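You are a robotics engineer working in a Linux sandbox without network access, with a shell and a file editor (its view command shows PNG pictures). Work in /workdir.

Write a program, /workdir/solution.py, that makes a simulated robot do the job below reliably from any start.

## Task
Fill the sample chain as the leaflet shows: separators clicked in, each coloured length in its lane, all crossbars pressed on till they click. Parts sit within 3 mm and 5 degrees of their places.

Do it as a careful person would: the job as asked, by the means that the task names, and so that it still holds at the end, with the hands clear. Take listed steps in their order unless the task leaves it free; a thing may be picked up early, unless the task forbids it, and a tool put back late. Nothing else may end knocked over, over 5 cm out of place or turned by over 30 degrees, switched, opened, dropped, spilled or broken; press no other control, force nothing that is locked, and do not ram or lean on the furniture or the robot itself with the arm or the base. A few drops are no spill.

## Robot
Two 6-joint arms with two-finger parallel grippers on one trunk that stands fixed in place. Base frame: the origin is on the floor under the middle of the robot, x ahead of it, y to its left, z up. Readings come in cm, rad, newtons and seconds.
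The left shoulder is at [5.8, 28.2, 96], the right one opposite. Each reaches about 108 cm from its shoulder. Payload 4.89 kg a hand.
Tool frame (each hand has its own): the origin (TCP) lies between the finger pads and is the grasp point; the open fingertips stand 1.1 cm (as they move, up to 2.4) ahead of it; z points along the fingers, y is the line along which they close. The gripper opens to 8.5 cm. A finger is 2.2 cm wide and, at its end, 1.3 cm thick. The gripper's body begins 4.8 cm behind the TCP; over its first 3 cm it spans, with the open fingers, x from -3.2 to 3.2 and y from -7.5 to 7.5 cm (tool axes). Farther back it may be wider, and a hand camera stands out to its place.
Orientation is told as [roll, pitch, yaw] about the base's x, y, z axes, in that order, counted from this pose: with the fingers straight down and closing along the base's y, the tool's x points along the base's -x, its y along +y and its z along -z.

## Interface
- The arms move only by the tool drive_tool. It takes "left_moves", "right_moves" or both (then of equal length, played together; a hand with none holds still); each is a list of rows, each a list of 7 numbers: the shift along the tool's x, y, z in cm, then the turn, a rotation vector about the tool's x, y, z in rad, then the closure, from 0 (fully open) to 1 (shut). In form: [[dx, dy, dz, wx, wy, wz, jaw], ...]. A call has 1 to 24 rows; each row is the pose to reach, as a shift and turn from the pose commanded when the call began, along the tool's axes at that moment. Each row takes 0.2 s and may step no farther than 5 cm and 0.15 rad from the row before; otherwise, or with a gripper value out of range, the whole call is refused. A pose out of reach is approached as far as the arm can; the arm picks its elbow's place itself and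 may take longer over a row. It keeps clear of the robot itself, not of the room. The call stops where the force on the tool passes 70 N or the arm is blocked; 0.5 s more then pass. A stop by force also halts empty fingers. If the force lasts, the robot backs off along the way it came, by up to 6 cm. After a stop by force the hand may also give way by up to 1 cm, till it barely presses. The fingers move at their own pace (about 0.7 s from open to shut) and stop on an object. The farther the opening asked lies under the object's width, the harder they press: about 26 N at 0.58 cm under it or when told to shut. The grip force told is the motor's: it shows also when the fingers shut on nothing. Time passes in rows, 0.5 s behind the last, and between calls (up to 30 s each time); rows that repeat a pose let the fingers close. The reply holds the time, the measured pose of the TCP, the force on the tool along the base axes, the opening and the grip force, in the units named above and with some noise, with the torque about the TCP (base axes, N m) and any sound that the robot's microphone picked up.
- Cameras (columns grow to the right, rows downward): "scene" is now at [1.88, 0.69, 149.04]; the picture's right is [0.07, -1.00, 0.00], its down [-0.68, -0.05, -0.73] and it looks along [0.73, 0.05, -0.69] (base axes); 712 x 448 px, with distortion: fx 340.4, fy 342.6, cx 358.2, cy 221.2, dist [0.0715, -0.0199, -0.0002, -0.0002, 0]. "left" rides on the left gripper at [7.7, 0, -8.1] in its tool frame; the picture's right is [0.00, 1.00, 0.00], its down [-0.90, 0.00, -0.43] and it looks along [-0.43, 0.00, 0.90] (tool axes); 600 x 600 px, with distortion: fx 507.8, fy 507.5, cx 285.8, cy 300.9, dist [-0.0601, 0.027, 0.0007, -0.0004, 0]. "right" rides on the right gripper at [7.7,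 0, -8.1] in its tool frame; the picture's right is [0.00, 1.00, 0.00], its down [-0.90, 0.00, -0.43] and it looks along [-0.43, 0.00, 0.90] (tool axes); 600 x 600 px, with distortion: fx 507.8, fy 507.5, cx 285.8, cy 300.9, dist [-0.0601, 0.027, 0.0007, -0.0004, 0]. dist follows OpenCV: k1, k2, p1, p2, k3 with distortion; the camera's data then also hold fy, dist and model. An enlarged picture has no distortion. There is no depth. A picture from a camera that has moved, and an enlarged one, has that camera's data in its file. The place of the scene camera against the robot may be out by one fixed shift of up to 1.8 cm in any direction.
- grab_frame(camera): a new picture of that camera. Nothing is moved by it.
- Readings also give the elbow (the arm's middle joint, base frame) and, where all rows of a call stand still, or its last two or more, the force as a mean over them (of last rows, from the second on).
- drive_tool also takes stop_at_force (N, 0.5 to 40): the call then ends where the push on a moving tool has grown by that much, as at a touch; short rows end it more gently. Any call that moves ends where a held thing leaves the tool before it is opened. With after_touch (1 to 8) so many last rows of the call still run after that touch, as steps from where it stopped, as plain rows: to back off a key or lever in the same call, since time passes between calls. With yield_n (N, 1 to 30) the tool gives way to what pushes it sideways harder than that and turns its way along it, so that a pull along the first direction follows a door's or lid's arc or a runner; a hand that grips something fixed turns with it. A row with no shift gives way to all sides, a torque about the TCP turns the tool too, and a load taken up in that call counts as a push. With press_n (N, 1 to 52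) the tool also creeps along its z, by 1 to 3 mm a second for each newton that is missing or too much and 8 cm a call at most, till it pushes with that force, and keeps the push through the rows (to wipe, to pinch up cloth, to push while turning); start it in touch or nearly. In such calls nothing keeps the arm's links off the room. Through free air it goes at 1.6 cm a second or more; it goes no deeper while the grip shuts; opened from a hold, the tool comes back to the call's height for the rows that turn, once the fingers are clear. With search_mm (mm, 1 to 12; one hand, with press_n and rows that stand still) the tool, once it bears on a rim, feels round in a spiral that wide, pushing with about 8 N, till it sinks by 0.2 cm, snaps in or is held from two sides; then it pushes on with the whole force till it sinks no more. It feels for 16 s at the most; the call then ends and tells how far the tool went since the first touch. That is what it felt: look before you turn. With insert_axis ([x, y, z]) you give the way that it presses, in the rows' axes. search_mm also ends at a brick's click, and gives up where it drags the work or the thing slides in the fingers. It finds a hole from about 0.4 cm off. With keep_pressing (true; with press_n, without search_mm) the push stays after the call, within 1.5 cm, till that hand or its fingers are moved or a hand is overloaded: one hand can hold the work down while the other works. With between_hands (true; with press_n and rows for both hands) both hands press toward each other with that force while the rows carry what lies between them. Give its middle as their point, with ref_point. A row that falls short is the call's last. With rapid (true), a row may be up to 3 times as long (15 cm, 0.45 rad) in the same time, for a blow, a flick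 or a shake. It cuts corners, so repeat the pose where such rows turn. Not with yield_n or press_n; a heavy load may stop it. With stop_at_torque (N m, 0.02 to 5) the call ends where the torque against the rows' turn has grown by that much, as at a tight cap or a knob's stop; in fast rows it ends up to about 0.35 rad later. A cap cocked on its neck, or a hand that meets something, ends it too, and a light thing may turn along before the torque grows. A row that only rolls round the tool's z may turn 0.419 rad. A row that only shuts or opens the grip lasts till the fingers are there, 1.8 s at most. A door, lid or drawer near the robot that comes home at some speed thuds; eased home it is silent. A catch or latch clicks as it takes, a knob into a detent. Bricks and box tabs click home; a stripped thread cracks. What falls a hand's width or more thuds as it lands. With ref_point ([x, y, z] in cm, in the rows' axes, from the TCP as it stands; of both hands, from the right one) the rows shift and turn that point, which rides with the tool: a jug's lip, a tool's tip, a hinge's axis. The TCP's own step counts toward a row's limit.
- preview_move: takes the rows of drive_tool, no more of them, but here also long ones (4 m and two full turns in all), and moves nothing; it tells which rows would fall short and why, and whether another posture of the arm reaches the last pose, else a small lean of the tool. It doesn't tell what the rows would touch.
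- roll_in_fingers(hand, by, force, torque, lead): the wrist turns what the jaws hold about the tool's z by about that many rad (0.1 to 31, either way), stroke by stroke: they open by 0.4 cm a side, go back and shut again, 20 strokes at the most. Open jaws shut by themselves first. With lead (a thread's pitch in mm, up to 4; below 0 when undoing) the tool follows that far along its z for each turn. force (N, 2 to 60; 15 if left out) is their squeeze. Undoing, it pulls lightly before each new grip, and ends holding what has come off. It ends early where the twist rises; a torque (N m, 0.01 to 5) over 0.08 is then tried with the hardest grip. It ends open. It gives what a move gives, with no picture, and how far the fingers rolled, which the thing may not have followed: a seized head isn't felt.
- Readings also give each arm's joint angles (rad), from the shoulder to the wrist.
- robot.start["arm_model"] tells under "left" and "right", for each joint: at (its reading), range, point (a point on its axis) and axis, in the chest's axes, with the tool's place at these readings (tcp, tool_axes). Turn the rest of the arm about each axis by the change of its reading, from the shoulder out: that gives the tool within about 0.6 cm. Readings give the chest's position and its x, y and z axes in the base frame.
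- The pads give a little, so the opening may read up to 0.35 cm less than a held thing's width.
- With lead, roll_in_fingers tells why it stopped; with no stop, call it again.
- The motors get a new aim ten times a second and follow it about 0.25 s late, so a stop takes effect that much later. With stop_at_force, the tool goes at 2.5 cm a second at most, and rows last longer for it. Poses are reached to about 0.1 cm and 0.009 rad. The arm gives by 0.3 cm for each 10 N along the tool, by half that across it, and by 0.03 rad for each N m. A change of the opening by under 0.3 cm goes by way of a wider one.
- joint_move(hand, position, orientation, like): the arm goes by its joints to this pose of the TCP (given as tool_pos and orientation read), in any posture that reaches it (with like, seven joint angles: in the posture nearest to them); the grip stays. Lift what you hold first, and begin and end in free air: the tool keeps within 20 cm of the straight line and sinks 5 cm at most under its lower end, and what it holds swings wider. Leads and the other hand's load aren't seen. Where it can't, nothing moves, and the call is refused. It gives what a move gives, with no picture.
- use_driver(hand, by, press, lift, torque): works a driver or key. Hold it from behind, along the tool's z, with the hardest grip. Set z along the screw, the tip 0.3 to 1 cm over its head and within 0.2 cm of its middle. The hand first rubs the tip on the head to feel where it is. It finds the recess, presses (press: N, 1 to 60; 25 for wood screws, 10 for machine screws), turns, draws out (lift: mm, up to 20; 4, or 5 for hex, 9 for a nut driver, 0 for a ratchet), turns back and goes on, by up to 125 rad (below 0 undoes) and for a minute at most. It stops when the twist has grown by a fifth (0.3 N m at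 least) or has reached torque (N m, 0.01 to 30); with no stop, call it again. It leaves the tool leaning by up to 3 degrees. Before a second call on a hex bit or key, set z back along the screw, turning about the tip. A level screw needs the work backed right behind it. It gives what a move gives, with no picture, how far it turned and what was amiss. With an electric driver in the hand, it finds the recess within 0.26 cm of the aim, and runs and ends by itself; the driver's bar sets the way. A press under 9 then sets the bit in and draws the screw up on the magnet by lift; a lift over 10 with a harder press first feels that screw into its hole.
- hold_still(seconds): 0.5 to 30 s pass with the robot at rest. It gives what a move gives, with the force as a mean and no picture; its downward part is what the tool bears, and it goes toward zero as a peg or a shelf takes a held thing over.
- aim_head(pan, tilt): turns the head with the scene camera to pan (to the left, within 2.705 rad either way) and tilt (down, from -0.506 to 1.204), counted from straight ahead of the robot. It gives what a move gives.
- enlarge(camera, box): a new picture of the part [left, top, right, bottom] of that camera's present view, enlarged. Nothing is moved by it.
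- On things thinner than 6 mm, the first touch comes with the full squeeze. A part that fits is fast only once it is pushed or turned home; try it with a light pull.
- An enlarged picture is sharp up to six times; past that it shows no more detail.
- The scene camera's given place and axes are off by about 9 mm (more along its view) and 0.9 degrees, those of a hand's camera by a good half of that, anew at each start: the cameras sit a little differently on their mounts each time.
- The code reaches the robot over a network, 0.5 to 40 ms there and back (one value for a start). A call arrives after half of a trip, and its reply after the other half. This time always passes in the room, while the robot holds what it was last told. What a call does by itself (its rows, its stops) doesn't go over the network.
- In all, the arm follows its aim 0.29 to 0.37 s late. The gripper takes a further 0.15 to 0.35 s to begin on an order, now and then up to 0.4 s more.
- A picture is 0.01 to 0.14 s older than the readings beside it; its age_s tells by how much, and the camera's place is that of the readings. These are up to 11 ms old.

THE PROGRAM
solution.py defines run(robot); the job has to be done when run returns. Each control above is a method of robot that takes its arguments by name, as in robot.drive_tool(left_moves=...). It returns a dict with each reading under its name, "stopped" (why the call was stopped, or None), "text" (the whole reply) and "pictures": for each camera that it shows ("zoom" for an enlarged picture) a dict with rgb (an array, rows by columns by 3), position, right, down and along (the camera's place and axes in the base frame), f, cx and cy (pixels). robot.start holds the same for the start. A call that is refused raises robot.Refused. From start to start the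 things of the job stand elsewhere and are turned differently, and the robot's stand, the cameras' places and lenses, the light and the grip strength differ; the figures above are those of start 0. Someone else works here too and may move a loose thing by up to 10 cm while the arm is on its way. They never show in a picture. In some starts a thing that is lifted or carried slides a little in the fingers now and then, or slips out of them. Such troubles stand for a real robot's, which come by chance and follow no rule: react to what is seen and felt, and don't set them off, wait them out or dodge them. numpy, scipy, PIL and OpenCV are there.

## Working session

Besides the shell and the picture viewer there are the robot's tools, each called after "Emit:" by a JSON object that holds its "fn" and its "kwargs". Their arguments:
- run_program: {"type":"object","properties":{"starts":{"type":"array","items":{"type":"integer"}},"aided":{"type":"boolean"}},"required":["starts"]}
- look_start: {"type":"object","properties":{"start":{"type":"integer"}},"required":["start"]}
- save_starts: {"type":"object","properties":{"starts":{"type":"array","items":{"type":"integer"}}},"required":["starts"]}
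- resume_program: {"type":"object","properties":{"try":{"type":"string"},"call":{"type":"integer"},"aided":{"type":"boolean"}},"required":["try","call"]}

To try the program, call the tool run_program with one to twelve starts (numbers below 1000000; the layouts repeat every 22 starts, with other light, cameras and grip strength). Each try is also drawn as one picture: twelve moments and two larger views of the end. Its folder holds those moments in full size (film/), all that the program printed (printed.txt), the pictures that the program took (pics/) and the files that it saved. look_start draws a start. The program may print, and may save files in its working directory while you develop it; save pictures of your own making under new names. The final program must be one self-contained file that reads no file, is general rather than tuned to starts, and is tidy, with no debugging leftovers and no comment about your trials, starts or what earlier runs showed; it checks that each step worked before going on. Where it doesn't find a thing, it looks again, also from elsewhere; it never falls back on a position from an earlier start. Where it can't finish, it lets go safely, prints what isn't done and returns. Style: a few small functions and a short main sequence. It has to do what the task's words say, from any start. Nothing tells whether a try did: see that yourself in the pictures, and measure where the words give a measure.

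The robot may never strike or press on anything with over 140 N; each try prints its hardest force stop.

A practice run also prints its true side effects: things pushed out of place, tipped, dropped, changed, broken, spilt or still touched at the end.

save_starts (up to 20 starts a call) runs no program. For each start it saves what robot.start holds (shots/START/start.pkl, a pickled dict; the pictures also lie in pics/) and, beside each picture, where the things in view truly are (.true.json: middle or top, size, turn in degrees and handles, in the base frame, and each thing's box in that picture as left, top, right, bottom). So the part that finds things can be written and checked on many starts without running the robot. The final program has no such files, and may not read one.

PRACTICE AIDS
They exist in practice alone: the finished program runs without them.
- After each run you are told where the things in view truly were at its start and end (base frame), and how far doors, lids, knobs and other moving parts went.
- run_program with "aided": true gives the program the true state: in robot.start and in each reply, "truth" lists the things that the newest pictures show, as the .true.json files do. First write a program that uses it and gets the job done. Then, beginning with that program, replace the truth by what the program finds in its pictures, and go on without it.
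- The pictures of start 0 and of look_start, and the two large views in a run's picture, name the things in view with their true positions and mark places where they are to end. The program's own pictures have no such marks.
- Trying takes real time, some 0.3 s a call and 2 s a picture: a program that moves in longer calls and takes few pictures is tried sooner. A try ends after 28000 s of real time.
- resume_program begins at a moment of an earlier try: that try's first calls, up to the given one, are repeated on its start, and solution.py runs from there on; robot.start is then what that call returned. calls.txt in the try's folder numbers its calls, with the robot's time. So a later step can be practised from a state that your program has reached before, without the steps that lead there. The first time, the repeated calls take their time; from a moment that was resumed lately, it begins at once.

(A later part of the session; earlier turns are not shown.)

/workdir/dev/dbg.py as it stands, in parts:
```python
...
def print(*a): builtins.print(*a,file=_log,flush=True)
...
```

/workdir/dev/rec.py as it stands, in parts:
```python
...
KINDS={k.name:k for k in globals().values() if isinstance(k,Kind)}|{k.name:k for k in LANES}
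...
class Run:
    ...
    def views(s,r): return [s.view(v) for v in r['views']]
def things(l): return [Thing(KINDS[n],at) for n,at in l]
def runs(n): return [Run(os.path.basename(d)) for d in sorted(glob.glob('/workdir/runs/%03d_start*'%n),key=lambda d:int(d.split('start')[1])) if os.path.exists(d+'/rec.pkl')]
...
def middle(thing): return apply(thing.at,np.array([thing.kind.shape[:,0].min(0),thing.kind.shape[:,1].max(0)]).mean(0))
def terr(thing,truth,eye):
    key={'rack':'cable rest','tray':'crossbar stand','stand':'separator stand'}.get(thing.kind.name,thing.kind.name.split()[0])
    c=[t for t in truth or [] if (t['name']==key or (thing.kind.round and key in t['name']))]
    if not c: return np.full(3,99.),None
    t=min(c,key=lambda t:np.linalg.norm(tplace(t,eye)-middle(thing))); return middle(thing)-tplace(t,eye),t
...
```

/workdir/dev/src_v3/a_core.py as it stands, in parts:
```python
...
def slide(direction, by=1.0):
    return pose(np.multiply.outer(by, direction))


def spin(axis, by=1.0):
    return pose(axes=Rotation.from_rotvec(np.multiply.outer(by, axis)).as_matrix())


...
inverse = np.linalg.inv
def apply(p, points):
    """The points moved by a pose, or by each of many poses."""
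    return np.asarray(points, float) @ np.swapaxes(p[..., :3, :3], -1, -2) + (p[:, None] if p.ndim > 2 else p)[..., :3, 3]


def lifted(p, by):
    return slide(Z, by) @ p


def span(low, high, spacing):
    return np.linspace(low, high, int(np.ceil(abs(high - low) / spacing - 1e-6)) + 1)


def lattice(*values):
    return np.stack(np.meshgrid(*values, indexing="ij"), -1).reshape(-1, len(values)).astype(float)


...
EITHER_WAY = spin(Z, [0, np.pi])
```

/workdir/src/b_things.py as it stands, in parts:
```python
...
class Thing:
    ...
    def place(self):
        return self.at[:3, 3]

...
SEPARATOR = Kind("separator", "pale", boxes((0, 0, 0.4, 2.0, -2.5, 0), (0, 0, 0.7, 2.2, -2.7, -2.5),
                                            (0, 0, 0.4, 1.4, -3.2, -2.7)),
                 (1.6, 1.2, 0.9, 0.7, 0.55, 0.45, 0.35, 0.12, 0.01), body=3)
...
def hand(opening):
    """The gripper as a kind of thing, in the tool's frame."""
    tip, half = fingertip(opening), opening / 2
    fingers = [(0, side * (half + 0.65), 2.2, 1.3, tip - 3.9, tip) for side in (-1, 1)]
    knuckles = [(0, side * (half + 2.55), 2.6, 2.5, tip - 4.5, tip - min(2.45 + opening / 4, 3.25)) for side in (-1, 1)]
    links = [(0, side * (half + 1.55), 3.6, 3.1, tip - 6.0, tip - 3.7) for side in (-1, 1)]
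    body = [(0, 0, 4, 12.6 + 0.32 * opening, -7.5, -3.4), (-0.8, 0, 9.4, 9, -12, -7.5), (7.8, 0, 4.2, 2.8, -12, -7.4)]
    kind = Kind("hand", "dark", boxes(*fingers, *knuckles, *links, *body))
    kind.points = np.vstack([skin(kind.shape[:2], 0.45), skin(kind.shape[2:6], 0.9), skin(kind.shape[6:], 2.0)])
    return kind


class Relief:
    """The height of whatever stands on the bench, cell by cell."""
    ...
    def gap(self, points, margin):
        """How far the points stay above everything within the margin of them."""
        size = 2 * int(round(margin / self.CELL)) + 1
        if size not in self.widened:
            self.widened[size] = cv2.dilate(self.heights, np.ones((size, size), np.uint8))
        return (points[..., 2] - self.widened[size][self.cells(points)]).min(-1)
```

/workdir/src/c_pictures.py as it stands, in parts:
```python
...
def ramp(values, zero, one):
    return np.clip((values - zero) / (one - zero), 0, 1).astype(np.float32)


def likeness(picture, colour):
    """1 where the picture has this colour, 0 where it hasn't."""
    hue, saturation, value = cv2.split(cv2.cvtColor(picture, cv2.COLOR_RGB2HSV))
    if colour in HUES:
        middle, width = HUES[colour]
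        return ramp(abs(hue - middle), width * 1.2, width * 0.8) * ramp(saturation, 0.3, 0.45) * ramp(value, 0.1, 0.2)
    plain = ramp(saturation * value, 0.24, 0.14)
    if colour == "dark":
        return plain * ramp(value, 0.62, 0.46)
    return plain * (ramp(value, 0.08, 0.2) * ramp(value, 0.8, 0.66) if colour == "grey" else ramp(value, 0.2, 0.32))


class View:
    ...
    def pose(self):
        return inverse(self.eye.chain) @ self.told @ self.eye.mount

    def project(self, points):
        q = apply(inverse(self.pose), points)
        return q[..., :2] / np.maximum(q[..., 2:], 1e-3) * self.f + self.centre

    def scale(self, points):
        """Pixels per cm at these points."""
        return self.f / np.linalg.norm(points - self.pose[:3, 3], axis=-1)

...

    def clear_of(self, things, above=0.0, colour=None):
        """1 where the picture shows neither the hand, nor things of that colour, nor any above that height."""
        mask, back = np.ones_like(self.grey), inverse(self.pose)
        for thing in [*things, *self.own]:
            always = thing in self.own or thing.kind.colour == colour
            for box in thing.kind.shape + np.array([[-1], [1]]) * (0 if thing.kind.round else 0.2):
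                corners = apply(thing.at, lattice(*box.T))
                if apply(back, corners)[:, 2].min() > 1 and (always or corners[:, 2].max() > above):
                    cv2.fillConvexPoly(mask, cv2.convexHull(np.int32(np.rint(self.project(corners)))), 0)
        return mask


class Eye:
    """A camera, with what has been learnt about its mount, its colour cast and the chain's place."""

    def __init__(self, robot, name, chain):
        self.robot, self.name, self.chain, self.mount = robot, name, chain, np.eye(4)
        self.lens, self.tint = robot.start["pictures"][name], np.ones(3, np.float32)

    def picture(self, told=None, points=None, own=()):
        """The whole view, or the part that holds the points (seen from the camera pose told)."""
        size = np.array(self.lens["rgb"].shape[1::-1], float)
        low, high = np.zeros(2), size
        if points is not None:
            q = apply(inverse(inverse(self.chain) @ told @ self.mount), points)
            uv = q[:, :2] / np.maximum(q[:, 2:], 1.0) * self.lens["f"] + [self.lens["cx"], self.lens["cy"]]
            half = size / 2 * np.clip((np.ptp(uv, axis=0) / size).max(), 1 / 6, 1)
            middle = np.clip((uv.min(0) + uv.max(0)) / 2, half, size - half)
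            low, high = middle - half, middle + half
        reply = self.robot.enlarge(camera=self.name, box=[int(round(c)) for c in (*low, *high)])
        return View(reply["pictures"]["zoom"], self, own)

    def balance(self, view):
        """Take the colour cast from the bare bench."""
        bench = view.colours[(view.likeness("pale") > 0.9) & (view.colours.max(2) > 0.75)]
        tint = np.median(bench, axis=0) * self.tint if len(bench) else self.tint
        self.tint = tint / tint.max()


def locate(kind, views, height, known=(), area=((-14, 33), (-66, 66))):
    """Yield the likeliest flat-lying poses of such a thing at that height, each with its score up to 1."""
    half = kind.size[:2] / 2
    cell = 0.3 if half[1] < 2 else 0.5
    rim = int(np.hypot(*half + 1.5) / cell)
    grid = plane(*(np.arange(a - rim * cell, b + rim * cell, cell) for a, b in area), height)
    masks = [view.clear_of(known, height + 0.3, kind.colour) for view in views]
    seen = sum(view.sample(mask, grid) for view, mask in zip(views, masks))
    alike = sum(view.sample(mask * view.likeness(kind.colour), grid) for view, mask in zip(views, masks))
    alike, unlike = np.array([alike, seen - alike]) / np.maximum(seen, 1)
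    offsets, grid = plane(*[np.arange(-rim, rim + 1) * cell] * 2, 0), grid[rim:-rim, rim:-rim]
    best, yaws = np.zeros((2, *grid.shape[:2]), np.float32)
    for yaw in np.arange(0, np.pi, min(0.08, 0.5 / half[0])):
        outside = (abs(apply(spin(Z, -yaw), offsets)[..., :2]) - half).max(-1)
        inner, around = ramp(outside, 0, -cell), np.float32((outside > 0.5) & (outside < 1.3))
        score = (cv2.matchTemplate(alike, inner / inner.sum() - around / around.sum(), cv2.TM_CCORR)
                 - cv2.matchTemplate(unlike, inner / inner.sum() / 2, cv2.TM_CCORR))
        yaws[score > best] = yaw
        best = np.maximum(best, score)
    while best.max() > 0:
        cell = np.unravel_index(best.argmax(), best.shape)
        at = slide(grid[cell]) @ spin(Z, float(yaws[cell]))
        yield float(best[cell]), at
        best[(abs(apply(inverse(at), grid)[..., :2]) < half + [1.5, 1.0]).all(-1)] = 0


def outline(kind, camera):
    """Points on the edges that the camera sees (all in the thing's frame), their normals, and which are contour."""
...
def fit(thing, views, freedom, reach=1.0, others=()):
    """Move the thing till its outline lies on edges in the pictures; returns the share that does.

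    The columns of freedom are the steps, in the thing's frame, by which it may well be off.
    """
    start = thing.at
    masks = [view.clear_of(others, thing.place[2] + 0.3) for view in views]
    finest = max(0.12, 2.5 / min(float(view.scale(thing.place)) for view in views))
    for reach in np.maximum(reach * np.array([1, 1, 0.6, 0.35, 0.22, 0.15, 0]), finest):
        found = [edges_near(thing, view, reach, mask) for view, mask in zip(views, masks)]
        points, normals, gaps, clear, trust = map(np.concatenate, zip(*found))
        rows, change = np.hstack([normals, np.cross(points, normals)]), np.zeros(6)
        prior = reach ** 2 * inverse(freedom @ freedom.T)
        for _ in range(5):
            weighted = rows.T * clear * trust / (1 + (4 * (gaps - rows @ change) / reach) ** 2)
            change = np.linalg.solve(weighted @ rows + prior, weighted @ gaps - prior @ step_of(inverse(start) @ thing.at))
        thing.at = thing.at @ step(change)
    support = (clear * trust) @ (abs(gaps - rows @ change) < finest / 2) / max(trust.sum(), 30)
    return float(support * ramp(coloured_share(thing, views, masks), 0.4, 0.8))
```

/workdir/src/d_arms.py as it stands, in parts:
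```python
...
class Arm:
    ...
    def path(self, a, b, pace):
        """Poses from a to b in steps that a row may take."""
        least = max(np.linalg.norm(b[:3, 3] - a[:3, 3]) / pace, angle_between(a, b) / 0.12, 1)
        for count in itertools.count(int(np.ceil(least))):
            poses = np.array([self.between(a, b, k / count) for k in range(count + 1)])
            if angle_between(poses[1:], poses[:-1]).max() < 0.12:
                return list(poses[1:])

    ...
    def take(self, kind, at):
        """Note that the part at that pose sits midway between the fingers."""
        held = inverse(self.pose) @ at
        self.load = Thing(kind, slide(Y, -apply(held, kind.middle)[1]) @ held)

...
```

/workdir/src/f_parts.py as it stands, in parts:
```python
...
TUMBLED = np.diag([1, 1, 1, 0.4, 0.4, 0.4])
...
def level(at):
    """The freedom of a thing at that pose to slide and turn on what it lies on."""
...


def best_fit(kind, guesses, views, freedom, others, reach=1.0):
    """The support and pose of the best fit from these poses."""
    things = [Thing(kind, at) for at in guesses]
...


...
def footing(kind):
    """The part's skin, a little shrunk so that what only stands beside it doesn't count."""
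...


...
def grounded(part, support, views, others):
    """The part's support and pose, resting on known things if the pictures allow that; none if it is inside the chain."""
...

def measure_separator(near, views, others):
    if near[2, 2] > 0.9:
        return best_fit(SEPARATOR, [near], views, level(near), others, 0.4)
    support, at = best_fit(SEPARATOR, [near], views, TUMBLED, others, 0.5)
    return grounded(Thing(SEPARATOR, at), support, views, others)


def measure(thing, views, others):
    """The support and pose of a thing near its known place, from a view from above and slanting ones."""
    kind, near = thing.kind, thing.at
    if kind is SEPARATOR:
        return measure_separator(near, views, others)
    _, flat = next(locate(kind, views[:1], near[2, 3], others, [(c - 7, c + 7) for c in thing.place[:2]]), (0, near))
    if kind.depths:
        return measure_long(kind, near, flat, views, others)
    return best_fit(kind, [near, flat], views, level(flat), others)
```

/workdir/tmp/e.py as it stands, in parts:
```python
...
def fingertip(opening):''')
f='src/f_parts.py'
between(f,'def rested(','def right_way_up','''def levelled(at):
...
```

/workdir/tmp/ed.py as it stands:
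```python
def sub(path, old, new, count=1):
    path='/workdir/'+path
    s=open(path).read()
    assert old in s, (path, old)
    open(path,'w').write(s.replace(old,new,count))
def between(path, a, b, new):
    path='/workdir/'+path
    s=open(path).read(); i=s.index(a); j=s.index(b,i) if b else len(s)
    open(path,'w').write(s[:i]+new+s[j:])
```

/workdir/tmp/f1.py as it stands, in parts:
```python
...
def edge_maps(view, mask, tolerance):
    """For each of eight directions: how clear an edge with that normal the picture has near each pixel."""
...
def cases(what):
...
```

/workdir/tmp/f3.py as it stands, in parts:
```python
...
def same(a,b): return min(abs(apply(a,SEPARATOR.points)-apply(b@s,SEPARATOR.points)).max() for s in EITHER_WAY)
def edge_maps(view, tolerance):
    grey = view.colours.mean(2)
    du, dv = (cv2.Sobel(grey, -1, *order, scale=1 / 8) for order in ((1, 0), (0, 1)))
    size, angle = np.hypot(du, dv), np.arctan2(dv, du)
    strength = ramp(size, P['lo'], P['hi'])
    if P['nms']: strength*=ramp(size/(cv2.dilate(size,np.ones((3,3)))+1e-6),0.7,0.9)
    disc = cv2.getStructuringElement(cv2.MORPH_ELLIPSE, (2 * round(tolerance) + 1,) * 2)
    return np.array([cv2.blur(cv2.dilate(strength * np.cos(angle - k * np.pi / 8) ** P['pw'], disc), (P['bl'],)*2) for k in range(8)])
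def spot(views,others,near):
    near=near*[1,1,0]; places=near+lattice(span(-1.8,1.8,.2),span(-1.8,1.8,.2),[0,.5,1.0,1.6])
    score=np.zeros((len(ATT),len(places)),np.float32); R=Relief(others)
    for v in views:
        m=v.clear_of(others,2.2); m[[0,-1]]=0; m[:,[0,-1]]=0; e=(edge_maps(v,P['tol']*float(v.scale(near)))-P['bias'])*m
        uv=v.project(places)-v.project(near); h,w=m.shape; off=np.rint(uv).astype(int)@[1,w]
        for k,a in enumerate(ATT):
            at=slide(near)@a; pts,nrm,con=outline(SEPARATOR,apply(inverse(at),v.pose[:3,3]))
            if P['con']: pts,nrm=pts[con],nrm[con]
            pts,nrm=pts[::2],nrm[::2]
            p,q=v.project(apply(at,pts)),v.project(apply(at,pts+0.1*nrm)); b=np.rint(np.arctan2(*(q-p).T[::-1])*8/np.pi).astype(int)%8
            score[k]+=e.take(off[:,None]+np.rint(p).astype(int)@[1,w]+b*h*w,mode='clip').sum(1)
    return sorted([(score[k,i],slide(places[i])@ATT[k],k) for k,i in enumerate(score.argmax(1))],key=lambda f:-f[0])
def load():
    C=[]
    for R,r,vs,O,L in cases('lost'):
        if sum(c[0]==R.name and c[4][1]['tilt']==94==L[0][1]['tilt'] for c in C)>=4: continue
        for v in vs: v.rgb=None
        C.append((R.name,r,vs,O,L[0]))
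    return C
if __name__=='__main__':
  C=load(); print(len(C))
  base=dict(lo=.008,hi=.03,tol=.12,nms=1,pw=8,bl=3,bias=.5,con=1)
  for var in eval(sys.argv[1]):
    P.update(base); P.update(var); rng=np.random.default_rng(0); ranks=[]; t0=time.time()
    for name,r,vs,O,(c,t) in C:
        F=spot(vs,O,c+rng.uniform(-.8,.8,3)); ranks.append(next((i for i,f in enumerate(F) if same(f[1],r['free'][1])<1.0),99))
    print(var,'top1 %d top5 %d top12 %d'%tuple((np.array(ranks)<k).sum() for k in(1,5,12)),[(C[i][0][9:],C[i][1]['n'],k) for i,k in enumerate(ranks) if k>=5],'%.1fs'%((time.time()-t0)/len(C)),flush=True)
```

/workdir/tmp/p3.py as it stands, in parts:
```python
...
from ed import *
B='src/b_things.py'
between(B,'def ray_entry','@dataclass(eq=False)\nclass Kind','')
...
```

View /workdir/tmp/v.png

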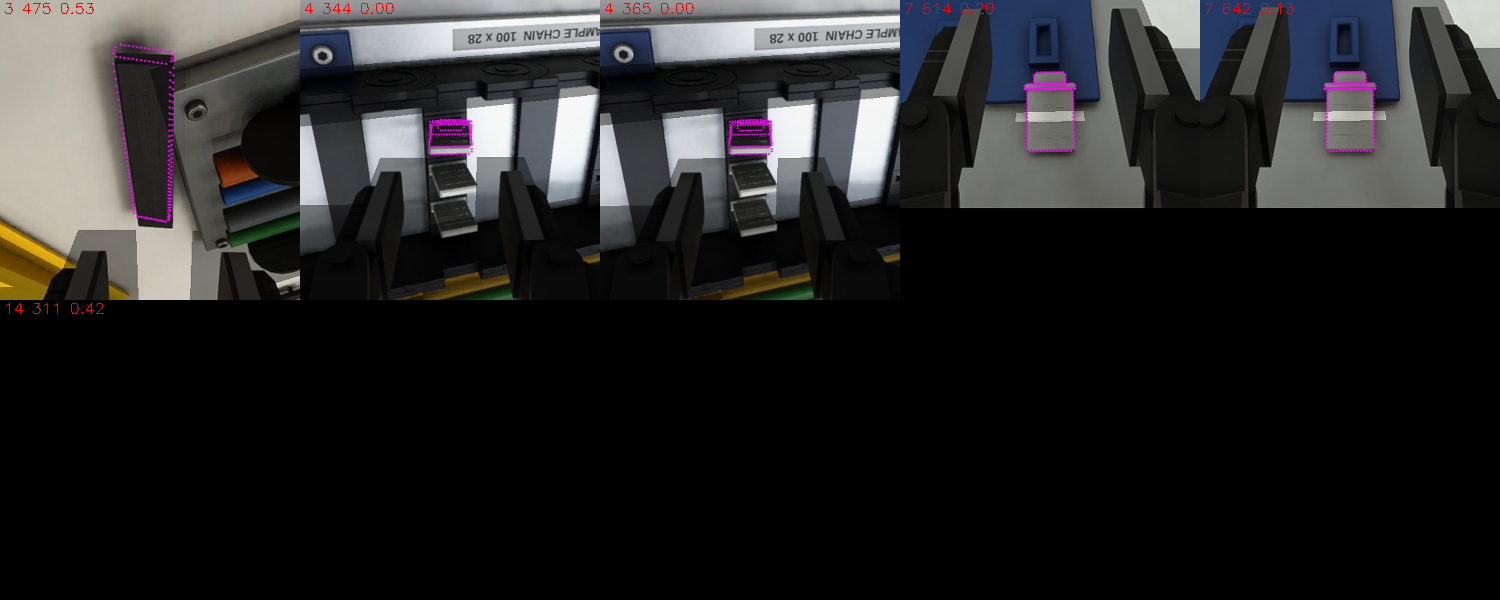

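```bash
cd /workdir; cp -r src dev/src_v4; cat > tmp/p1.py <<'E'
import sys; sys.path.insert(0,'/workdir/tmp')
from ed import *
# colours and masks
sub('src/c_pictures.py','''    return plain * (ramp(value, 0.08, 0.2) * ramp(value, 0.8, 0.66) if colour == "grey" else ramp(value, 0.2, 0.32))''',
'''    return plain * ramp(value, 0.08, 0.2) * (ramp(value, 0.8, 0.66) if colour == "grey" else 1)''')
between('src/c_pictures.py','    def clear_of(','\n\nclass Eye','''    def clear_of(self, things, points, colour=None):
        """1 where the picture shows neither the hand, nor things of that colour, nor any that may hide the points."""
        mask, back = np.ones_like(self.grey), inverse(self.pose)
        for thing in [*things, *self.own]:
            sight = apply(inverse(thing.at), np.vstack([points, self.pose[:3, 3]]))
            for box in thing.kind.shape:
                behind = (sight < box[0]).all(0).any() or (sight > box[1]).all(0).any()
                corners = apply(thing.at, lattice(*(box + np.array([[-1], [1]]) * (0 if thing.kind.round else 0.2)).T))
                if apply(back, corners)[:, 2].min() > 1 and (thing.kind.colour == colour or not behind):
                    cv2.fillConvexPoly(mask, cv2.convexHull(np.int32(np.rint(self.project(corners)))), 0)
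        return mask
''')
sub('src/c_pictures.py','view.clear_of(known, height + 0.3, kind.colour)','view.clear_of(known, lattice(*area, [height + 0.1]), kind.colour)')
sub('src/c_pictures.py','view.clear_of(others, thing.place[2] + 0.3) for','view.clear_of(others, thing.points[::8] + 0.3 * Z) for')
sub('src/b_things.py','''    body = [(0, 0, 4, 12.6 + 0.32 * opening, -7.5, -3.4), (-0.8, 0, 9.4, 9, -12, -7.5), (7.8, 0, 4.2, 2.8, -12, -7.4)]
''','''    links += [(0, side * (4.3 + opening / 6.25), 4, 4, -7.5, -3.4) for side in (-1, 1)]
    body = [(0, 0, 6.4, 9, -7.5, -4.8), (-0.8, 0, 9.4, 9, -12, -7.5), (7.8, 0, 4.2, 2.8, -12, -7.4)]
''')
between('src/f_parts.py','def measure_separator','def measure(','''def edge_maps(view, tolerance):
    """For each of eight directions: how clear an edge across it the picture has within so many pixels."""
    du, dv = (cv2.Sobel(view.colours.mean(2), -1, *order, scale=1 / 8) for order in ((1, 0), (0, 1)))
    clear, angle = ramp(np.hypot(du, dv), 0.008, 0.03), np.arctan2(dv, du)
    disc = cv2.getStructuringElement(cv2.MORPH_ELLIPSE, (2 * round(tolerance) + 1,) * 2)
    return np.array([cv2.dilate(clear * np.cos(angle - k * np.pi / 8) ** 8, disc) for k in range(8)])


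def separator_guesses(place, views, others):
    """The poses near that place in which a separator's outline lies best on edges in the pictures."""
    tumbles = np.vstack([spin(Y, [1.3, 1.64, 1.9]), spin(X, span(0, np.pi, np.pi / 4))])
    poses = (slide(place * [1, 1, 0]) @ spin(Z, np.arange(24) * np.pi / 12)[:, None] @ tumbles).reshape(-1, 4, 4)
    poses = poses @ slide(-SEPARATOR.middle)
    poses = lifted(poses, -apply(poses, SEPARATOR.points)[..., 2].min(1))
    shifts = lattice(span(-2.2, 2.2, 0.2), span(-2.2, 2.2, 0.2), [0, 0.5, 1.0, 1.6])
    scores = np.zeros((len(poses), len(shifts)))
    for view in views:
        mask = np.pad(view.clear_of(others, place + shifts + 0.3 * Z)[1:-1, 1:-1], 1)
        worth, flat = (edge_maps(view, 0.12 * float(view.scale(place))) - 0.5) * mask, [1, mask.shape[1]]
        offsets = np.int32(np.rint(view.project(place + shifts) - view.project(place)) @ flat)
        for at, score in zip(poses, scores):
            points, normals, _ = (each[::3] for each in outline(SEPARATOR, apply(inverse(at), view.pose[:3, 3])))
            pixels, outer = view.project(apply(at, points)), view.project(apply(at, points + 0.1 * normals))
            directions = np.rint(np.arctan2(*(outer - pixels).T[::-1]) * 8 / np.pi) % 8
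            score += worth.take(offsets[:, None] + np.int32(np.rint(pixels) @ flat + directions * mask.size), mode="clip").sum(1)
    return [slide(shifts[scores[k].argmax()]) @ poses[k] for k in np.argsort(-scores.max(1))[:6]]


def measure_separator(near, views, others):
    guesses = separator_guesses(apply(near, SEPARATOR.middle), views, others)
    support, at = best_fit(SEPARATOR, guesses, views, TUMBLED, others, 0.4)
    return grounded(Thing(SEPARATOR, at), support, views, others)


''')
E
python3 tmp/p1.py
sed -i 's/^exec(open(.\/workdir\/dev\/rec.py.).read())/exec(open("\/workdir\/dev\/rec.py").read())/' tmp/f1.py
cat > tmp/f4.py <<'E'
exec(open('/workdir/dev/rec.py').read()); cv2.setNumThreads(1)
exec('def cases'+open('/workdir/tmp/f1.py').read().split('def cases')[1].split("if __name__")[0])
def same(a,b): return min(abs(apply(a,SEPARATOR.points)-apply(b@s,SEPARATOR.points)).max() for s in EITHER_WAY)
rng=np.random.default_rng(0); part=int(sys.argv[1]); n={}
for k,(R,r,vs,O,L) in enumerate(cases('lost')):
    c,t=L[0]; n[R.name]=n.get(R.name,0)+(t['tilt']==94)
    if k%2!=part or (t['tilt']==94 and n[R.name]>5): continue
    t0=time.time(); s,at=measure_separator(slide(c+rng.uniform(-1,1,3)+1.6*Z),vs,O); dt=time.time()-t0
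    s0,a0=measure_separator(slide(c+[0,4.8*rng.choice([-1,1]),1.6]),vs,O+[Thing(SEPARATOR,r['free'][1])])
    print(R.name[9:],r['n'],'tilt',t['tilt'],'got %.0f'%np.degrees(np.arccos(at[2,2])),'sup %.2f'%s,'err',apply(at,SEPARATOR.middle)-c,'diff %.2f'%same(at,r['free'][1]),'%.1fs'%dt,'empty %.2f'%s0,'BAD' if same(at,r['free'][1])>.5 else '',flush=True)
E
(python3 tmp/f4.py 0 > tmp/a.out &  python3 tmp/f4.py 1 > tmp/b.out; wait); cat tmp/a.out tmp/b.out
```

```text
1 163 tilt 67 got 69 sup 0.75 err [ 0.02 -0.07 -0.04] diff 0.12 3.2s empty 0.00 
1 236 tilt 0 got 1 sup 0.75 err [-0.03 -0.06  0.06] diff 0.07 3.4s empty 0.00 
1 298 tilt 106 got 95 sup 0.72 err [-0.01  0.01 -0.08] diff 0.68 3.5s empty 0.51 BAD
1 342 tilt 94 got 91 sup 0.05 err [-3.16 -1.56  0.44] diff 6.48 3.3s empty 0.70 BAD
1 397 tilt 94 got 93 sup 0.84 err [-0.04 -0.03 -0.01] diff 0.11 3.1s empty 0.42 
4 244 tilt 94 got 93 sup 0.82 err [ 0.03  0.05 -0.01] diff 0.21 3.3s empty 0.21 
4 342 tilt 14 got 7 sup 0.00 err [ 0.01  0.07 -0.38] diff 0.83 3.4s empty 0.00 BAD
6 258 tilt 180 got 177 sup 0.78 err [0.01 0.   0.09] diff 0.09 2.5s empty 0.29 
6 289 tilt 94 got 93 sup 0.85 err [-0.06  0.03 -0.01] diff 0.17 2.3s empty 0.41 
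6 326 tilt 94 got 93 sup 0.76 err [ 0.02 -0.05 -0.01] diff 0.34 3.9s empty 0.00 
7 176 tilt 90 got 93 sup 0.84 err [-0.06  0.14  0.06] diff 0.03 3.1s empty 0.00 
7 252 tilt 92 got 93 sup 0.82 err [-0.02  0.1   0.07] diff 0.01 2.6s empty 0.10 
7 343 tilt 0 got 1 sup 0.70 err [0.01 0.05 0.09] diff 0.06 2.5s empty 0.00 
7 397 tilt 76 got 76 sup 0.73 err [-0.03  0.08 -0.02] diff 0.17 2.5s empty 0.10 
7 437 tilt 90 got 93 sup 0.90 err [-0.04  0.01  0.09] diff 0.16 3.3s empty 0.28 
7 487 tilt 0 got 0 sup 0.78 err [-0.07  0.07 -0.01] diff 0.03 2.5s empty 0.65 
7 553 tilt 94 got 93 sup 0.75 err [-0.07  0.12 -0.01] diff 0.10 2.5s empty 0.20 
9 181 tilt 78 got 79 sup 0.86 err [-0.08  0.06  0.05] diff 0.13 2.9s empty 0.17 
9 262 tilt 0 got 0 sup 0.77 err [ 0.02 -0.01  0.11] diff 0.01 3.8s empty 0.46 
9 319 tilt 94 got 107 sup 0.00 err [-1.15 -2.27 -0.76] diff 2.98 2.4s empty 0.71 BAD
9 394 tilt 94 got 93 sup 0.71 err [-0.01 -0.07 -0.01] diff 0.18 2.5s empty 0.28 
16 243 tilt 180 got 173 sup 0.81 err [-0.    0.14  0.24] diff 0.07 2.6s empty 0.00 
16 370 tilt 103 got 102 sup 0.94 err [0.05 0.02 0.02] diff 0.13 2.3s empty 0.00 
16 585 tilt 98 got 98 sup 0.85 err [-0.02  0.06  0.02] diff 0.11 2.3s empty 0.28 
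1 210 tilt 96 got 44 sup 0.62 err [0.03 0.2  0.18] diff 3.29 4.0s empty 0.54 BAD
1 284 tilt 94 got 96 sup 0.69 err [ 0.04 -0.08 -0.1 ] diff 0.32 3.7s empty 0.46 
1 328 tilt 94 got 93 sup 0.84 err [-0.01 -0.06 -0.01] diff 0.08 3.4s empty 0.39 
1 370 tilt 94 got 111 sup 0.32 err [-2.95 -1.63  3.82] diff 6.18 3.0s empty 0.00 BAD
4 298 tilt 51 got 50 sup 0.81 err [0.07 0.08 0.06] diff 0.03 3.2s empty 0.55 
6 195 tilt 94 got 95 sup 0.25 err [-0.06 -1.14  0.12] diff 2.21 3.0s empty 0.32 BAD
6 272 tilt 94 got 93 sup 0.86 err [ 0.02 -0.06 -0.01] diff 0.23 3.8s empty 0.36 
6 309 tilt 94 got 93 sup 0.86 err [-0.11  0.06 -0.01] diff 0.20 3.5s empty 0.40 
7 244 tilt 108 got 108 sup 0.77 err [-0.01  0.01 -0.04] diff 0.08 3.7s empty 0.16 
7 297 tilt 79 got 76 sup 0.75 err [-0.08  0.04 -0.01] diff 0.30 2.4s empty 0.00 
7 370 tilt 90 got 90 sup 0.78 err [ 0.    0.08 -0.  ] diff 0.17 2.3s empty 0.29 
7 423 tilt 77 got 74 sup 0.72 err [-0.01  0.02  0.04] diff 0.18 2.4s empty 0.34 
7 459 tilt 94 got 93 sup 0.80 err [-0.03 -0.02 -0.01] diff 0.14 2.7s empty 0.30 
7 525 tilt 0 got 1 sup 0.76 err [-0.05  0.03  0.1 ] diff 0.02 2.5s empty 0.00 
7 575 tilt 94 got 93 sup 0.71 err [-0.09 -0.03 -0.01] diff 0.18 2.6s empty 0.00 
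9 214 tilt 94 got 93 sup 0.87 err [-0.11  0.07 -0.01] diff 0.10 2.5s empty 0.44 
9 305 tilt 80 got 80 sup 0.81 err [ 0.05 -0.07  0.14] diff 0.05 2.6s empty 0.00 
9 380 tilt 94 got 111 sup 0.31 err [-1.91 -2.65  3.42] diff 3.79 2.8s empty 0.32 BAD
9 422 tilt 94 got 95 sup 0.90 err [ 0.06 -0.03  0.17] diff 0.15 3.4s empty 0.54 
16 201 tilt 108 got 78 sup 0.56 err [ 0.6   0.1  -0.15] diff 3.74 2.4s empty 0.10 BAD
16 286 tilt 108 got 108 sup 0.80 err [ 0.03  0.11 -0.04] diff 0.14 2.4s empty 0.32 
16 560 tilt 94 got 101 sup 0.00 err [ 0.29 -0.17 -0.18] diff 2.74 3.9s empty 0.53 BAD
19 238 tilt 0 got 3 sup 0.75 err [-0.19  0.27 -0.33] diff 0.46 3.7s empty 0.07 
```

```bash
cd /workdir; cat > tmp/p2.py <<'E'
import sys; sys.path.insert(0,'/workdir/tmp')
from ed import *
sub('src/f_parts.py','poses = (slide(place * [1, 1, 0]) @ spin(Z','poses = (slide(place) @ spin(Z')
sub('src/f_parts.py','view.clear_of(others, place + shifts + 0.3 * Z)','view.clear_of(others, place + shifts + 2.2 * Z)')
sub('src/f_parts.py','separator_guesses(apply(near, SEPARATOR.middle), views','separator_guesses(apply(near, SEPARATOR.middle) * [1, 1, 0], views')
sub('src/f_parts.py','"""The poses near that place in','"""The poses over that place of the bench in')
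E
python3 tmp/p2.py; (python3 tmp/f4.py 0 > tmp/a.out &  python3 tmp/f4.py 1 > tmp/b.out; wait); cat tmp/a.out tmp/b.out | grep -E "BAD|empty 0.[5-9]"; cat tmp/a.out tmp/b.out | awk '{print $8}' | sort | tr '\n' ' '
```

```text
1 298 tilt 106 got 95 sup 0.72 err [-0.01  0.01 -0.08] diff 0.68 2.4s empty 0.55 BAD
1 397 tilt 94 got 93 sup 0.84 err [-0.04 -0.03 -0.01] diff 0.11 2.5s empty 0.63 
6 289 tilt 94 got 93 sup 0.85 err [-0.06  0.03 -0.01] diff 0.17 2.5s empty 0.62 
7 487 tilt 0 got 1 sup 0.80 err [-0.07  0.07  0.07] diff 0.11 2.5s empty 0.65 
1 210 tilt 96 got 93 sup 0.88 err [ 0.1  -0.08  0.11] diff 0.16 2.3s empty 0.53 
4 298 tilt 51 got 50 sup 0.81 err [0.07 0.08 0.06] diff 0.03 2.6s empty 0.50 
6 309 tilt 94 got 93 sup 0.86 err [-0.11  0.06 -0.01] diff 0.20 2.4s empty 0.53 
7 244 tilt 108 got 90 sup 0.96 err [ 0.02 -0.02 -0.41] diff 0.88 2.9s empty 0.16 BAD
0.70 0.70 0.71 0.71 0.72 0.72 0.73 0.74 0.75 0.75 0.75 0.75 0.75 0.76 0.76 0.77 0.77 0.77 0.78 0.78 0.80 0.80 0.80 0.81 0.81 0.81 0.81 0.82 0.82 0.84 0.84 0.84 0.84 0.85 0.85 0.86 0.86 0.86 0.87 0.88 0.88 0.89 0.90 0.91 0.94 0.96 1.00 
```

```bash
cd /workdir; cat > tmp/p2.py <<'E'
import sys; sys.path.insert(0,'/workdir/tmp')
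from ed import *
sub('src/f_parts.py','''    return grounded(Thing(SEPARATOR, at), support, views, others)
''','''    gap = Relief(others).gap(apply(at, footing(SEPARATOR)), 0)
    return support * (-0.75 < gap < 0.45), lifted(at, -gap * (abs(gap) < 0.25))
''')
E
python3 tmp/p2.py; (python3 tmp/f4.py 0 > tmp/a.out &  python3 tmp/f4.py 1 > tmp/b.out; wait); cat tmp/a.out tmp/b.out | grep -E "BAD|empty 0.[4-9]"; cat tmp/a.out tmp/b.out | awk '{print $8}' | sort | tr '\n' ' '
cat > tmp/r1.py <<'E'
# regression of measure / pick fits on recorded views
exec(open('/workdir/dev/rec.py').read()); cv2.setNumThreads(1)
for R in runs(int(sys.argv[1]))[int(sys.argv[2])::2]:
    for r in R.rec:
        if r['what'] not in('measure','pick','check_sockets'): continue
        k=KINDS[r['thing'][0]]
        if r['what']=='measure' and k is SEPARATOR: continue
        vs=R.views(r); th=Thing(k,r['thing'][1]); O=things(r['others'])
        if r['what']=='measure': s,at=measure(th,vs,O)
        elif r['what']=='pick': s=fit(th,vs,level(th.at)/8,.4,O); at=th.at
        else: s=fit(th,vs,level(th.at)/20,.2,O); at=th.at
        d=np.linalg.norm(middle(Thing(k,at))-middle(Thing(k,r['result'][1])))
        if abs(s-r['result'][0])>.12 or (d>.08 and s>.3): print(R.name,r['n'],r['what'],k.name,'%.2f -> %.2f d %.2f'%(r['result'][0],s,d),terr(Thing(k,r['result'][1]),r['truth'],vs[0].eye)[0],terr(Thing(k,at),r['truth'],vs[0].eye)[0],flush=True)
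E
(python3 tmp/r1.py 18 0 > tmp/a.out &  python3 tmp/r1.py 18 1 > tmp/b.out; wait); cat tmp/a.out tmp/b.out | cut -c1-150
```

```text
1 236 tilt 0 got 1 sup 0.75 err [-0.03 -0.06 -0.03] diff 0.11 2.5s empty 0.52 
6 289 tilt 94 got 93 sup 0.95 err [-0.06  0.02 -0.  ] diff 0.16 2.4s empty 0.56 
1 210 tilt 96 got 93 sup 0.88 err [ 0.1  -0.08 -0.05] diff 0.23 3.3s empty 0.61 
6 272 tilt 94 got 92 sup 0.86 err [ 0.01 -0.06  0.02] diff 0.26 2.3s empty 0.48 
7 244 tilt 108 got 90 sup 0.96 err [ 0.02 -0.02 -0.41] diff 0.88 2.2s empty 0.09 BAD
9 214 tilt 94 got 92 sup 0.87 err [-0.11  0.07  0.02] diff 0.09 3.0s empty 0.41 
9 380 tilt 94 got 94 sup 0.88 err [ 0.03 -0.04  0.01] diff 0.11 2.5s empty 0.44 
0.70 0.74 0.75 0.76 0.77 0.77 0.78 0.78 0.79 0.79 0.80 0.80 0.81 0.81 0.81 0.81 0.81 0.82 0.82 0.83 0.83 0.83 0.83 0.84 0.84 0.84 0.85 0.85 0.86 0.86 0.86 0.86 0.86 0.87 0.87 0.87 0.88 0.88 0.89 0.91 0.91 0.92 0.94 0.95 0.96 0.98 1.00 018_start1 77 check_sockets separator 0.75 -> 0.89 d 0.01 [-0.03 -0.05 -0.  ] [-0.03 -0.06 -0.  ]
018_start1 77 check_sockets separator 0.76 -> 0.96 d 0.02 [-0.04 -0.03 -0.  ] [-0.04 -0.05 -0.  ]
018_start1 77 check_sockets separator 0.73 -> 0.91 d 0.02 [-0.01 -0.02 -0.  ] [-0.03 -0.02 -0.  ]
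018_start1 77 check_sockets separator 0.73 -> 0.98 d 0.02 [-0.01  0.01 -0.  ] [ 0.01 -0.   -0.  ]
018_start1 77 check_sockets separator 0.74 -> 0.94 d 0.01 [-0.  -0.1 -0. ] [ 0.  -0.1 -0. ]
018_start1 138 pick separator 0.70 -> 0.85 d 0.01 [ 0.03 -0.09 -0.  ] [ 0.02 -0.09 -0.  ]
018_start1 165 pick separator 0.68 -> 0.85 d 0.01 [-0.01 -0.01 -0.  ] [-0.03 -0.01 -0.  ]
018_start1 182 pick separator 0.68 -> 0.85 d 0.01 [-0.04 -0.04 -0.  ] [-0.03 -0.02 -0.  ]
018_start1 255 pick separator 0.71 -> 0.85 d 0.01 [-0.01 -0.03 -0.  ] [-0.03 -0.03 -0.  ]
018_start4 78 check_sockets separator 0.72 -> 0.92 d 0.02 [-0.01  0.05  0.  ] [-0.01  0.03  0.  ]
018_start4 78 check_sockets separator 0.74 -> 0.95 d 0.03 [0.06 0.04 0.  ] [0.07 0.   0.  ]
018_start4 78 check_sockets separator 0.80 -> 0.97 d 0.03 [0.11 0.14 0.  ] [0.08 0.14 0.  ]
018_start4 78 check_sockets separator 0.79 -> 0.95 d 0.00 [0.06 0.12 0.  ] [0.06 0.12 0.  ]
018_start4 95 measure rack 0.58 -> 0.61 d 0.12 [-0.02  0.05  0.05] [-0.02  0.16  0.05]
018_start4 118 measure crossbar 0.13 -> 0.00 d 9.94 [ 2.55 12.58  0.19] [10.7   6.91  0.72]
018_start4 187 pick crossbar 0.94 -> 0.93 d 0.08 [ 0.06  0.11 -0.06] [ 0.14  0.13 -0.06]
018_start4 201 pick separator 0.71 -> 0.85 d 0.01 [0.11 0.08 0.  ] [0.1  0.09 0.  ]
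018_start4 223 check_sockets separator 0.73 -> 0.90 d 0.02 [-0.02  0.06  0.  ] [-0.01  0.04  0.  ]
018_start4 223 check_sockets separator 0.72 -> 0.94 d 0.04 [0.04 0.04 0.  ] [0.06 0.01 0.  ]
018_start4 223 check_sockets separator 0.74 -> 0.96 d 0.01 [0.08 0.14 0.  ] [0.07 0.14 0.  ]
018_start4 223 check_sockets separator 0.74 -> 0.95 d 0.01 [0.04 0.11 0.  ] [0.05 0.11 0.  ]
018_start4 246 pick separator 0.72 -> 0.85 d 0.02 [0.13 0.12 0.  ] [0.12 0.13 0.  ]
018_start4 263 pick separator 0.69 -> 0.85 d 0.01 [0.12 0.08 0.  ] [0.14 0.09 0.  ]
018_start4 300 pick separator 0.66 -> 0.85 d 0.01 [0.08 0.12 0.  ] [0.08 0.14 0.  ]
018_start4 344 pick separator 0.00 -> 0.42 d 0.00 [-0.03 -0.07  0.17] [-0.03 -0.07  0.17]
018_start4 365 pick separator 0.00 -> 0.38 d 0.00 [-0.   -0.04  0.17] [-0.   -0.04  0.17]
018_start4 385 pick separator 0.00 -> 0.40 d 0.00 [-0.01 -0.04  0.12] [-0.01 -0.04  0.12]
018_start4 406 pick separator 0.00 -> 0.52 d 0.00 [-0.03 -0.05  0.15] [-0.03 -0.05  0.15]
018_start4 427 pick separator 0.00 -> 0.44 d 0.00 [-0.02 -0.06  0.12] [-0.02 -0.06  0.12]
018_start4 452 pick separator 0.00 -> 0.42 d 0.00 [-0.01 -0.05  0.11] [-0.01 -0.05  0.11]
018_start4 473 pick separator 0.00 -> 0.41 d 0.00 [-0.04 -0.04  0.18] [-0.04 -0.04  0.18]
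018_start7 69 check_sockets separator 0.80 -> 0.93 d 0.01 [-0.08  0.02  0.  ] [-0.07  0.02  0.  ]
018_start7 69 check_sockets separator 0.78 -> 0.94 d 0.03 [-0.02  0.05  0.  ] [0.02 0.05 0.  ]
018_start7 69 check_sockets separator 0.69 -> 0.98 d 0.04 [-0.08  0.07  0.  ] [-0.05  0.07  0.  ]
018_start7 69 check_sockets separator 0.78 -> 0.97 d 0.01 [0.02 0.09 0.  ] [0.03 0.09 0.  ]
018_start7 69 check_sockets separator 0.79 -> 0.95 d 0.03 [-0.03  0.09  0.  ] [-0.   0.1  0. ]
018_start7 231 check_sockets separator 0.76 -> 0.97 d 0.01 [-0.08  0.03  0.  ] [-0.08  0.03  0.  ]
018_start7 231 check_sockets separator 0.70 -> 0.98 d 0.00 [-0.06  0.07  0.  ] [-0.06  0.07  0.  ]
018_start7 231 check_sockets separator 0.78 -> 0.96 d 0.01 [-0.04  0.1   0.  ] [-0.02  0.1   0.  ]
018_start7 323 pick separator 0.75 -> 0.73 d 0.12 [-0.17  0.08  0.09] [-0.09 -0.    0.09]
018_start7 463 pick separator 0.80 -> 0.00 d 0.04 [ 0.02 -0.03  0.06] [ 0.06 -0.05  0.06]
018_start7 614 pick separator 0.20 -> 0.97 d 0.03 [-0.03  0.01 -0.04] [-0.01 -0.02 -0.04]
018_start7 642 pick separator 0.13 -> 0.98 d 0.07 [-0.04  0.08 -0.04] [ 0.    0.02 -0.04]
018_start7 671 pick separator 0.13 -> 0.99 d 0.07 [-0.05  0.07 -0.04] [-0.01  0.01 -0.04]
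018_start7 701 pick separator 0.13 -> 0.98 d 0.09 [-0.04  0.09 -0.04] [ 0.    0.01 -0.04]
018_start7 729 pick separator 0.13 -> 1.00 d 0.08 [-0.03  0.09 -0.04] [ 0.01  0.02 -0.04]
018_start9 71 check_sockets separator 0.74 -> 0.89 d 0.03 [0.09 0.   0.  ] [0.07 0.02 0.  ]
018_start9 71 check_sockets separator 0.74 -> 0.93 d 0.00 [ 0.09 -0.04  0.  ] [ 0.09 -0.04  0.  ]
018_start9 71 check_sockets separator 0.78 -> 0.96 d 0.02 [ 0.08 -0.1   0.  ] [ 0.06 -0.08  0.  ]
018_start9 71 check_sockets separator 0.78 -> 0.96 d 0.01 [ 0.08 -0.04  0.  ] [ 0.07 -0.04  0.  ]
018_start9 71 check_sockets separator 0.79 -> 0.96 d 0.01 [ 0.05 -0.1   0.  ] [ 0.05 -0.1   0.  ]
018_start9 126 measure crossbar 0.81 -> 0.97 d 0.05 [-0.04  0.01  0.05] [0.   0.03 0.05]
018_start9 186 pick separator 0.65 -> 0.49 d 0.12 [ 0.04 -0.1  -0.05] [ 0.04  0.03 -0.05]
018_start16 72 check_sockets separator 0.70 -> 0.96 d 0.01 [ 0.09 -0.09  0.  ] [ 0.08 -0.11  0.  ]
018_start16 72 check_sockets separator 0.73 -> 0.87 d 0.02 [ 0.06 -0.06  0.  ] [ 0.07 -0.08  0.  ]
018_start16 72 check_sockets separator 0.81 -> 0.94 d 0.01 [ 0.06 -0.    0.  ] [0.04 0.   0.  ]
018_start16 72 check_sockets separator 0.80 -> 0.94 d 0.01 [ 0.01 -0.06  0.  ] [ 0.03 -0.06  0.  ]
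018_start16 134 measure crossbar 0.93 -> 0.82 d 8.13 [0.05 0.11 0.09] [-0.04  0.1  -0.1 ]
018_start19 70 check_sockets separator 0.76 -> 0.97 d 0.01 [-0.09 -0.01  0.  ] [-0.1  -0.01  0.  ]
018_start19 70 check_sockets separator 0.74 -> 0.95 d 0.00 [-0.12 -0.09  0.  ] [-0.12 -0.09  0.  ]
018_start19 70 check_sockets separator 0.80 -> 0.95 d 0.03 [-0.1  -0.03  0.  ] [-0.13 -0.03  0.  ]
018_start19 70 check_sockets separator 0.84 -> 0.97 d 0.01 [-0.14 -0.    0.  ] [-0.15 -0.    0.  ]
018_start19 70 check_sockets separator 0.79 -> 0.97 d 0.01 [-0.14 -0.06  0.  ] [-0.15 -0.05  0.  ]
018_start19 87 measure rack 0.56 -> 0.57 d 0.19 [-0.08 -0.12  0.05] [-0.07  0.07  0.05]
018_start19 136 pick crossbar 0.70 -> 0.90 d 0.02 [-0.05 -0.12  0.08] [-0.07 -0.12  0.08]
018_start19 150 pick separator 0.70 -> 0.85 d 0.01 [-0.03  0.    0.  ] [-0.03  0.    0.  ]
018_start19 179 pick separator 0.70 -> 0.85 d 0.00 [-0.07 -0.07  0.  ] [-0.08 -0.06  0.  ]
018_start19 196 pick separator 0.72 -> 0.85 d 0.02 [-0.07 -0.03  0.  ] [-0.09 -0.04  0.  ]
018_start19 257 pick separator 0.65 -> 0.85 d 0.01 [-0.07 -0.    0.  ] [-0.07  0.    0.  ]
018_start19 274 pick grey length 0.81 -> 1.00 d 0.01 [-0.05 -0.05  0.13] [-0.04 -0.05  0.13]
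018_start19 389 measure orange length 0.87 -> 0.92 d 0.12 [-0.05 -0.07 -0.02] [-0.16 -0.08 -0.02]
018_start3 74 check_sockets separator 0.77 -> 0.98 d 0.02 [ 0.06 -0.07  0.  ] [ 0.07 -0.09  0.  ]
018_start3 74 check_sockets separator 0.79 -> 0.96 d 0.01 [ 0.03 -0.1   0.  ] [ 0.04 -0.1   0.  ]
018_start3 74 check_sockets separator 0.76 -> 1.00 d 0.02 [ 0.11 -0.05  0.  ] [ 0.1  -0.03  0.  ]
018_start3 74 check_sockets separator 0.75 -> 0.94 d 0.04 [ 0.1  -0.06  0.  ] [ 0.11 -0.09  0.  ]
018_start3 74 check_sockets separator 0.72 -> 0.92 d 0.02 [ 0.06 -0.08  0.  ] [ 0.05 -0.06  0.  ]
018_start3 115 measure crossbar 0.51 -> 0.82 d 0.53 [-0.13 -0.24  0.43] [-0.09  0.06 -0.  ]
018_start3 140 pick separator 0.69 -> 0.89 d 0.02 [ 0.11 -0.05  0.  ] [ 0.1  -0.04  0.  ]
018_start3 157 pick separator 0.69 -> 0.85 d 0.02 [ 0.15 -0.03  0.  ] [ 0.13 -0.02  0.  ]
018_start3 174 pick separator 0.66 -> 0.85 d 0.02 [ 0.12 -0.05  0.  ] [ 0.1  -0.04  0.  ]
018_start3 208 pick separator 0.70 -> 0.85 d 0.02 [0.08 0.   0.  ] [0.07 0.02 0.  ]
018_start3 267 pick blue length 0.96 -> 0.98 d 0.13 [ 0.07 -0.03  0.12] [0.08 0.1  0.12]
018_start3 312 measure green length 0.91 -> 0.86 d 0.09 [-0.09 -0.07 -0.02] [ 0.   -0.07 -0.02]
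018_start6 58 measure orange length 0.92 -> 0.91 d 0.18 [ 0.02 -0.   -0.1 ] [ 0.03 -0.05  0.07]
018_start6 73 check_sockets separator 0.78 -> 0.97 d 0.01 [-0.11  0.03  0.  ] [-0.1   0.03  0.  ]
018_start6 73 check_sockets separator 0.82 -> 0.97 d 0.02 [-0.09  0.06  0.  ] [-0.07  0.05  0.  ]
018_start6 73 check_sockets separator 0.74 -> 0.95 d 0.01 [-0.11  0.02  0.  ] [-0.1   0.02  0.  ]
018_start6 167 pick separator 0.76 -> 1.00 d 0.02 [-0.   -0.08  0.  ] [ 0.02 -0.06  0.  ]
018_start6 215 pick separator 0.75 -> 1.00 d 0.02 [ 0.01 -0.06  0.  ] [ 0.03 -0.05  0.  ]
018_start6 232 pick separator 0.70 -> 0.83 d 0.01 [-0.28  0.01  0.  ] [-0.28  0.02  0.  ]
018_start8 76 check_sockets separator 0.80 -> 0.96 d 0.01 [0.06 0.02 0.  ] [0.07 0.02 0.  ]
018_start8 76 check_sockets separator 0.78 -> 0.93 d 0.01 [-0.01  0.07  0.  ] [0.   0.07 0.  ]
018_start8 76 check_sockets separator 0.76 -> 0.98 d 0.02 [-0.03  0.04  0.  ] [-0.01  0.02  0.  ]
018_start8 76 check_sockets separator 0.71 -> 0.95 d 0.01 [0.   0.09 0.  ] [0.01 0.09 0.  ]
018_start8 76 check_sockets separator 0.78 -> 0.94 d 0.01 [-0.01  0.04  0.  ] [-0.01  0.03  0.  ]
018_start8 76 check_sockets separator 0.75 -> 0.90 d 0.01 [0.02 0.09 0.  ] [0.02 0.1  0.  ]
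018_start8 133 measure crossbar 0.67 -> 0.81 d 0.17 [-0.05 -0.09 -0.07] [-0.03 -0.1   0.1 ]
018_start8 143 pick separator 0.68 -> 0.85 d 0.02 [0.06 0.1  0.  ] [0.04 0.11 0.  ]
018_start8 211 pick separator 0.70 -> 0.82 d 0.00 [-0.    0.09  0.  ] [-0.    0.09  0.  ]
018_start8 241 pick grey length 0.56 -> 0.83 d 0.02 [0.03 0.05 0.19] [0.01 0.05 0.19]
018_start8 331 measure orange length 0.86 -> 0.99 d 0.01 [-0.12 -0.08 -0.02] [-0.11 -0.07 -0.02]
018_start14 70 check_sockets separator 0.78 -> 0.95 d 0.00 [0.   0.06 0.  ] [0.   0.06 0.  ]
018_start14 70 check_sockets separator 0.81 -> 0.98 d 0.03 [-0.07  0.05  0.  ] [-0.05  0.03  0.  ]
018_start14 70 check_sockets separator 0.78 -> 0.95 d 0.02 [-0.    0.13  0.  ] [-0.02  0.14  0.  ]
018_start14 70 check_sockets separator 0.78 -> 0.95 d 0.01 [-0.05  0.11  0.  ] [-0.04  0.13  0.  ]
018_start14 121 measure crossbar 0.80 -> 0.81 d 0.70 [-0.03 -0.08  0.05] [-0.04 -0.08  0.75]
018_start14 311 pick orange length 0.42 -> 0.00 d 0.02 [ 0.09  0.13 -1.42] [ 0.08  0.13 -1.42]
018_start14 376 measure orange length 0.92 -> 0.97 d 0.09 [ 0.06  0.11 -0.02] [-0.03  0.11 -0.02]
018_start18 71 check_sockets separator 0.81 -> 0.97 d 0.02 [-0.09 -0.06  0.  ] [-0.09 -0.04  0.  ]
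018_start18 71 check_sockets separator 0.79 -> 0.99 d 0.02 [-0.07 -0.08  0.  ] [-0.08 -0.06  0.  ]
018_start18 71 check_sockets separator 0.74 -> 0.95 d 0.00 [-0.11 -0.01 -0.  ] [-0.12 -0.01 -0.  ]
018_start18 71 check_sockets separator 0.79 -> 0.97 d 0.03 [-0.1  -0.04  0.  ] [-0.1  -0.01  0.  ]
018_start18 119 measure crossbar 0.84 -> 0.72 d 0.25 [ 0.08 -0.02  0.2 ] [ 0.08 -0.03 -0.05]
018_start18 234 pick separator 0.70 -> 0.82 d 0.03 [-0.03 -0.1   0.  ] [-0.06 -0.1   0.  ]
```

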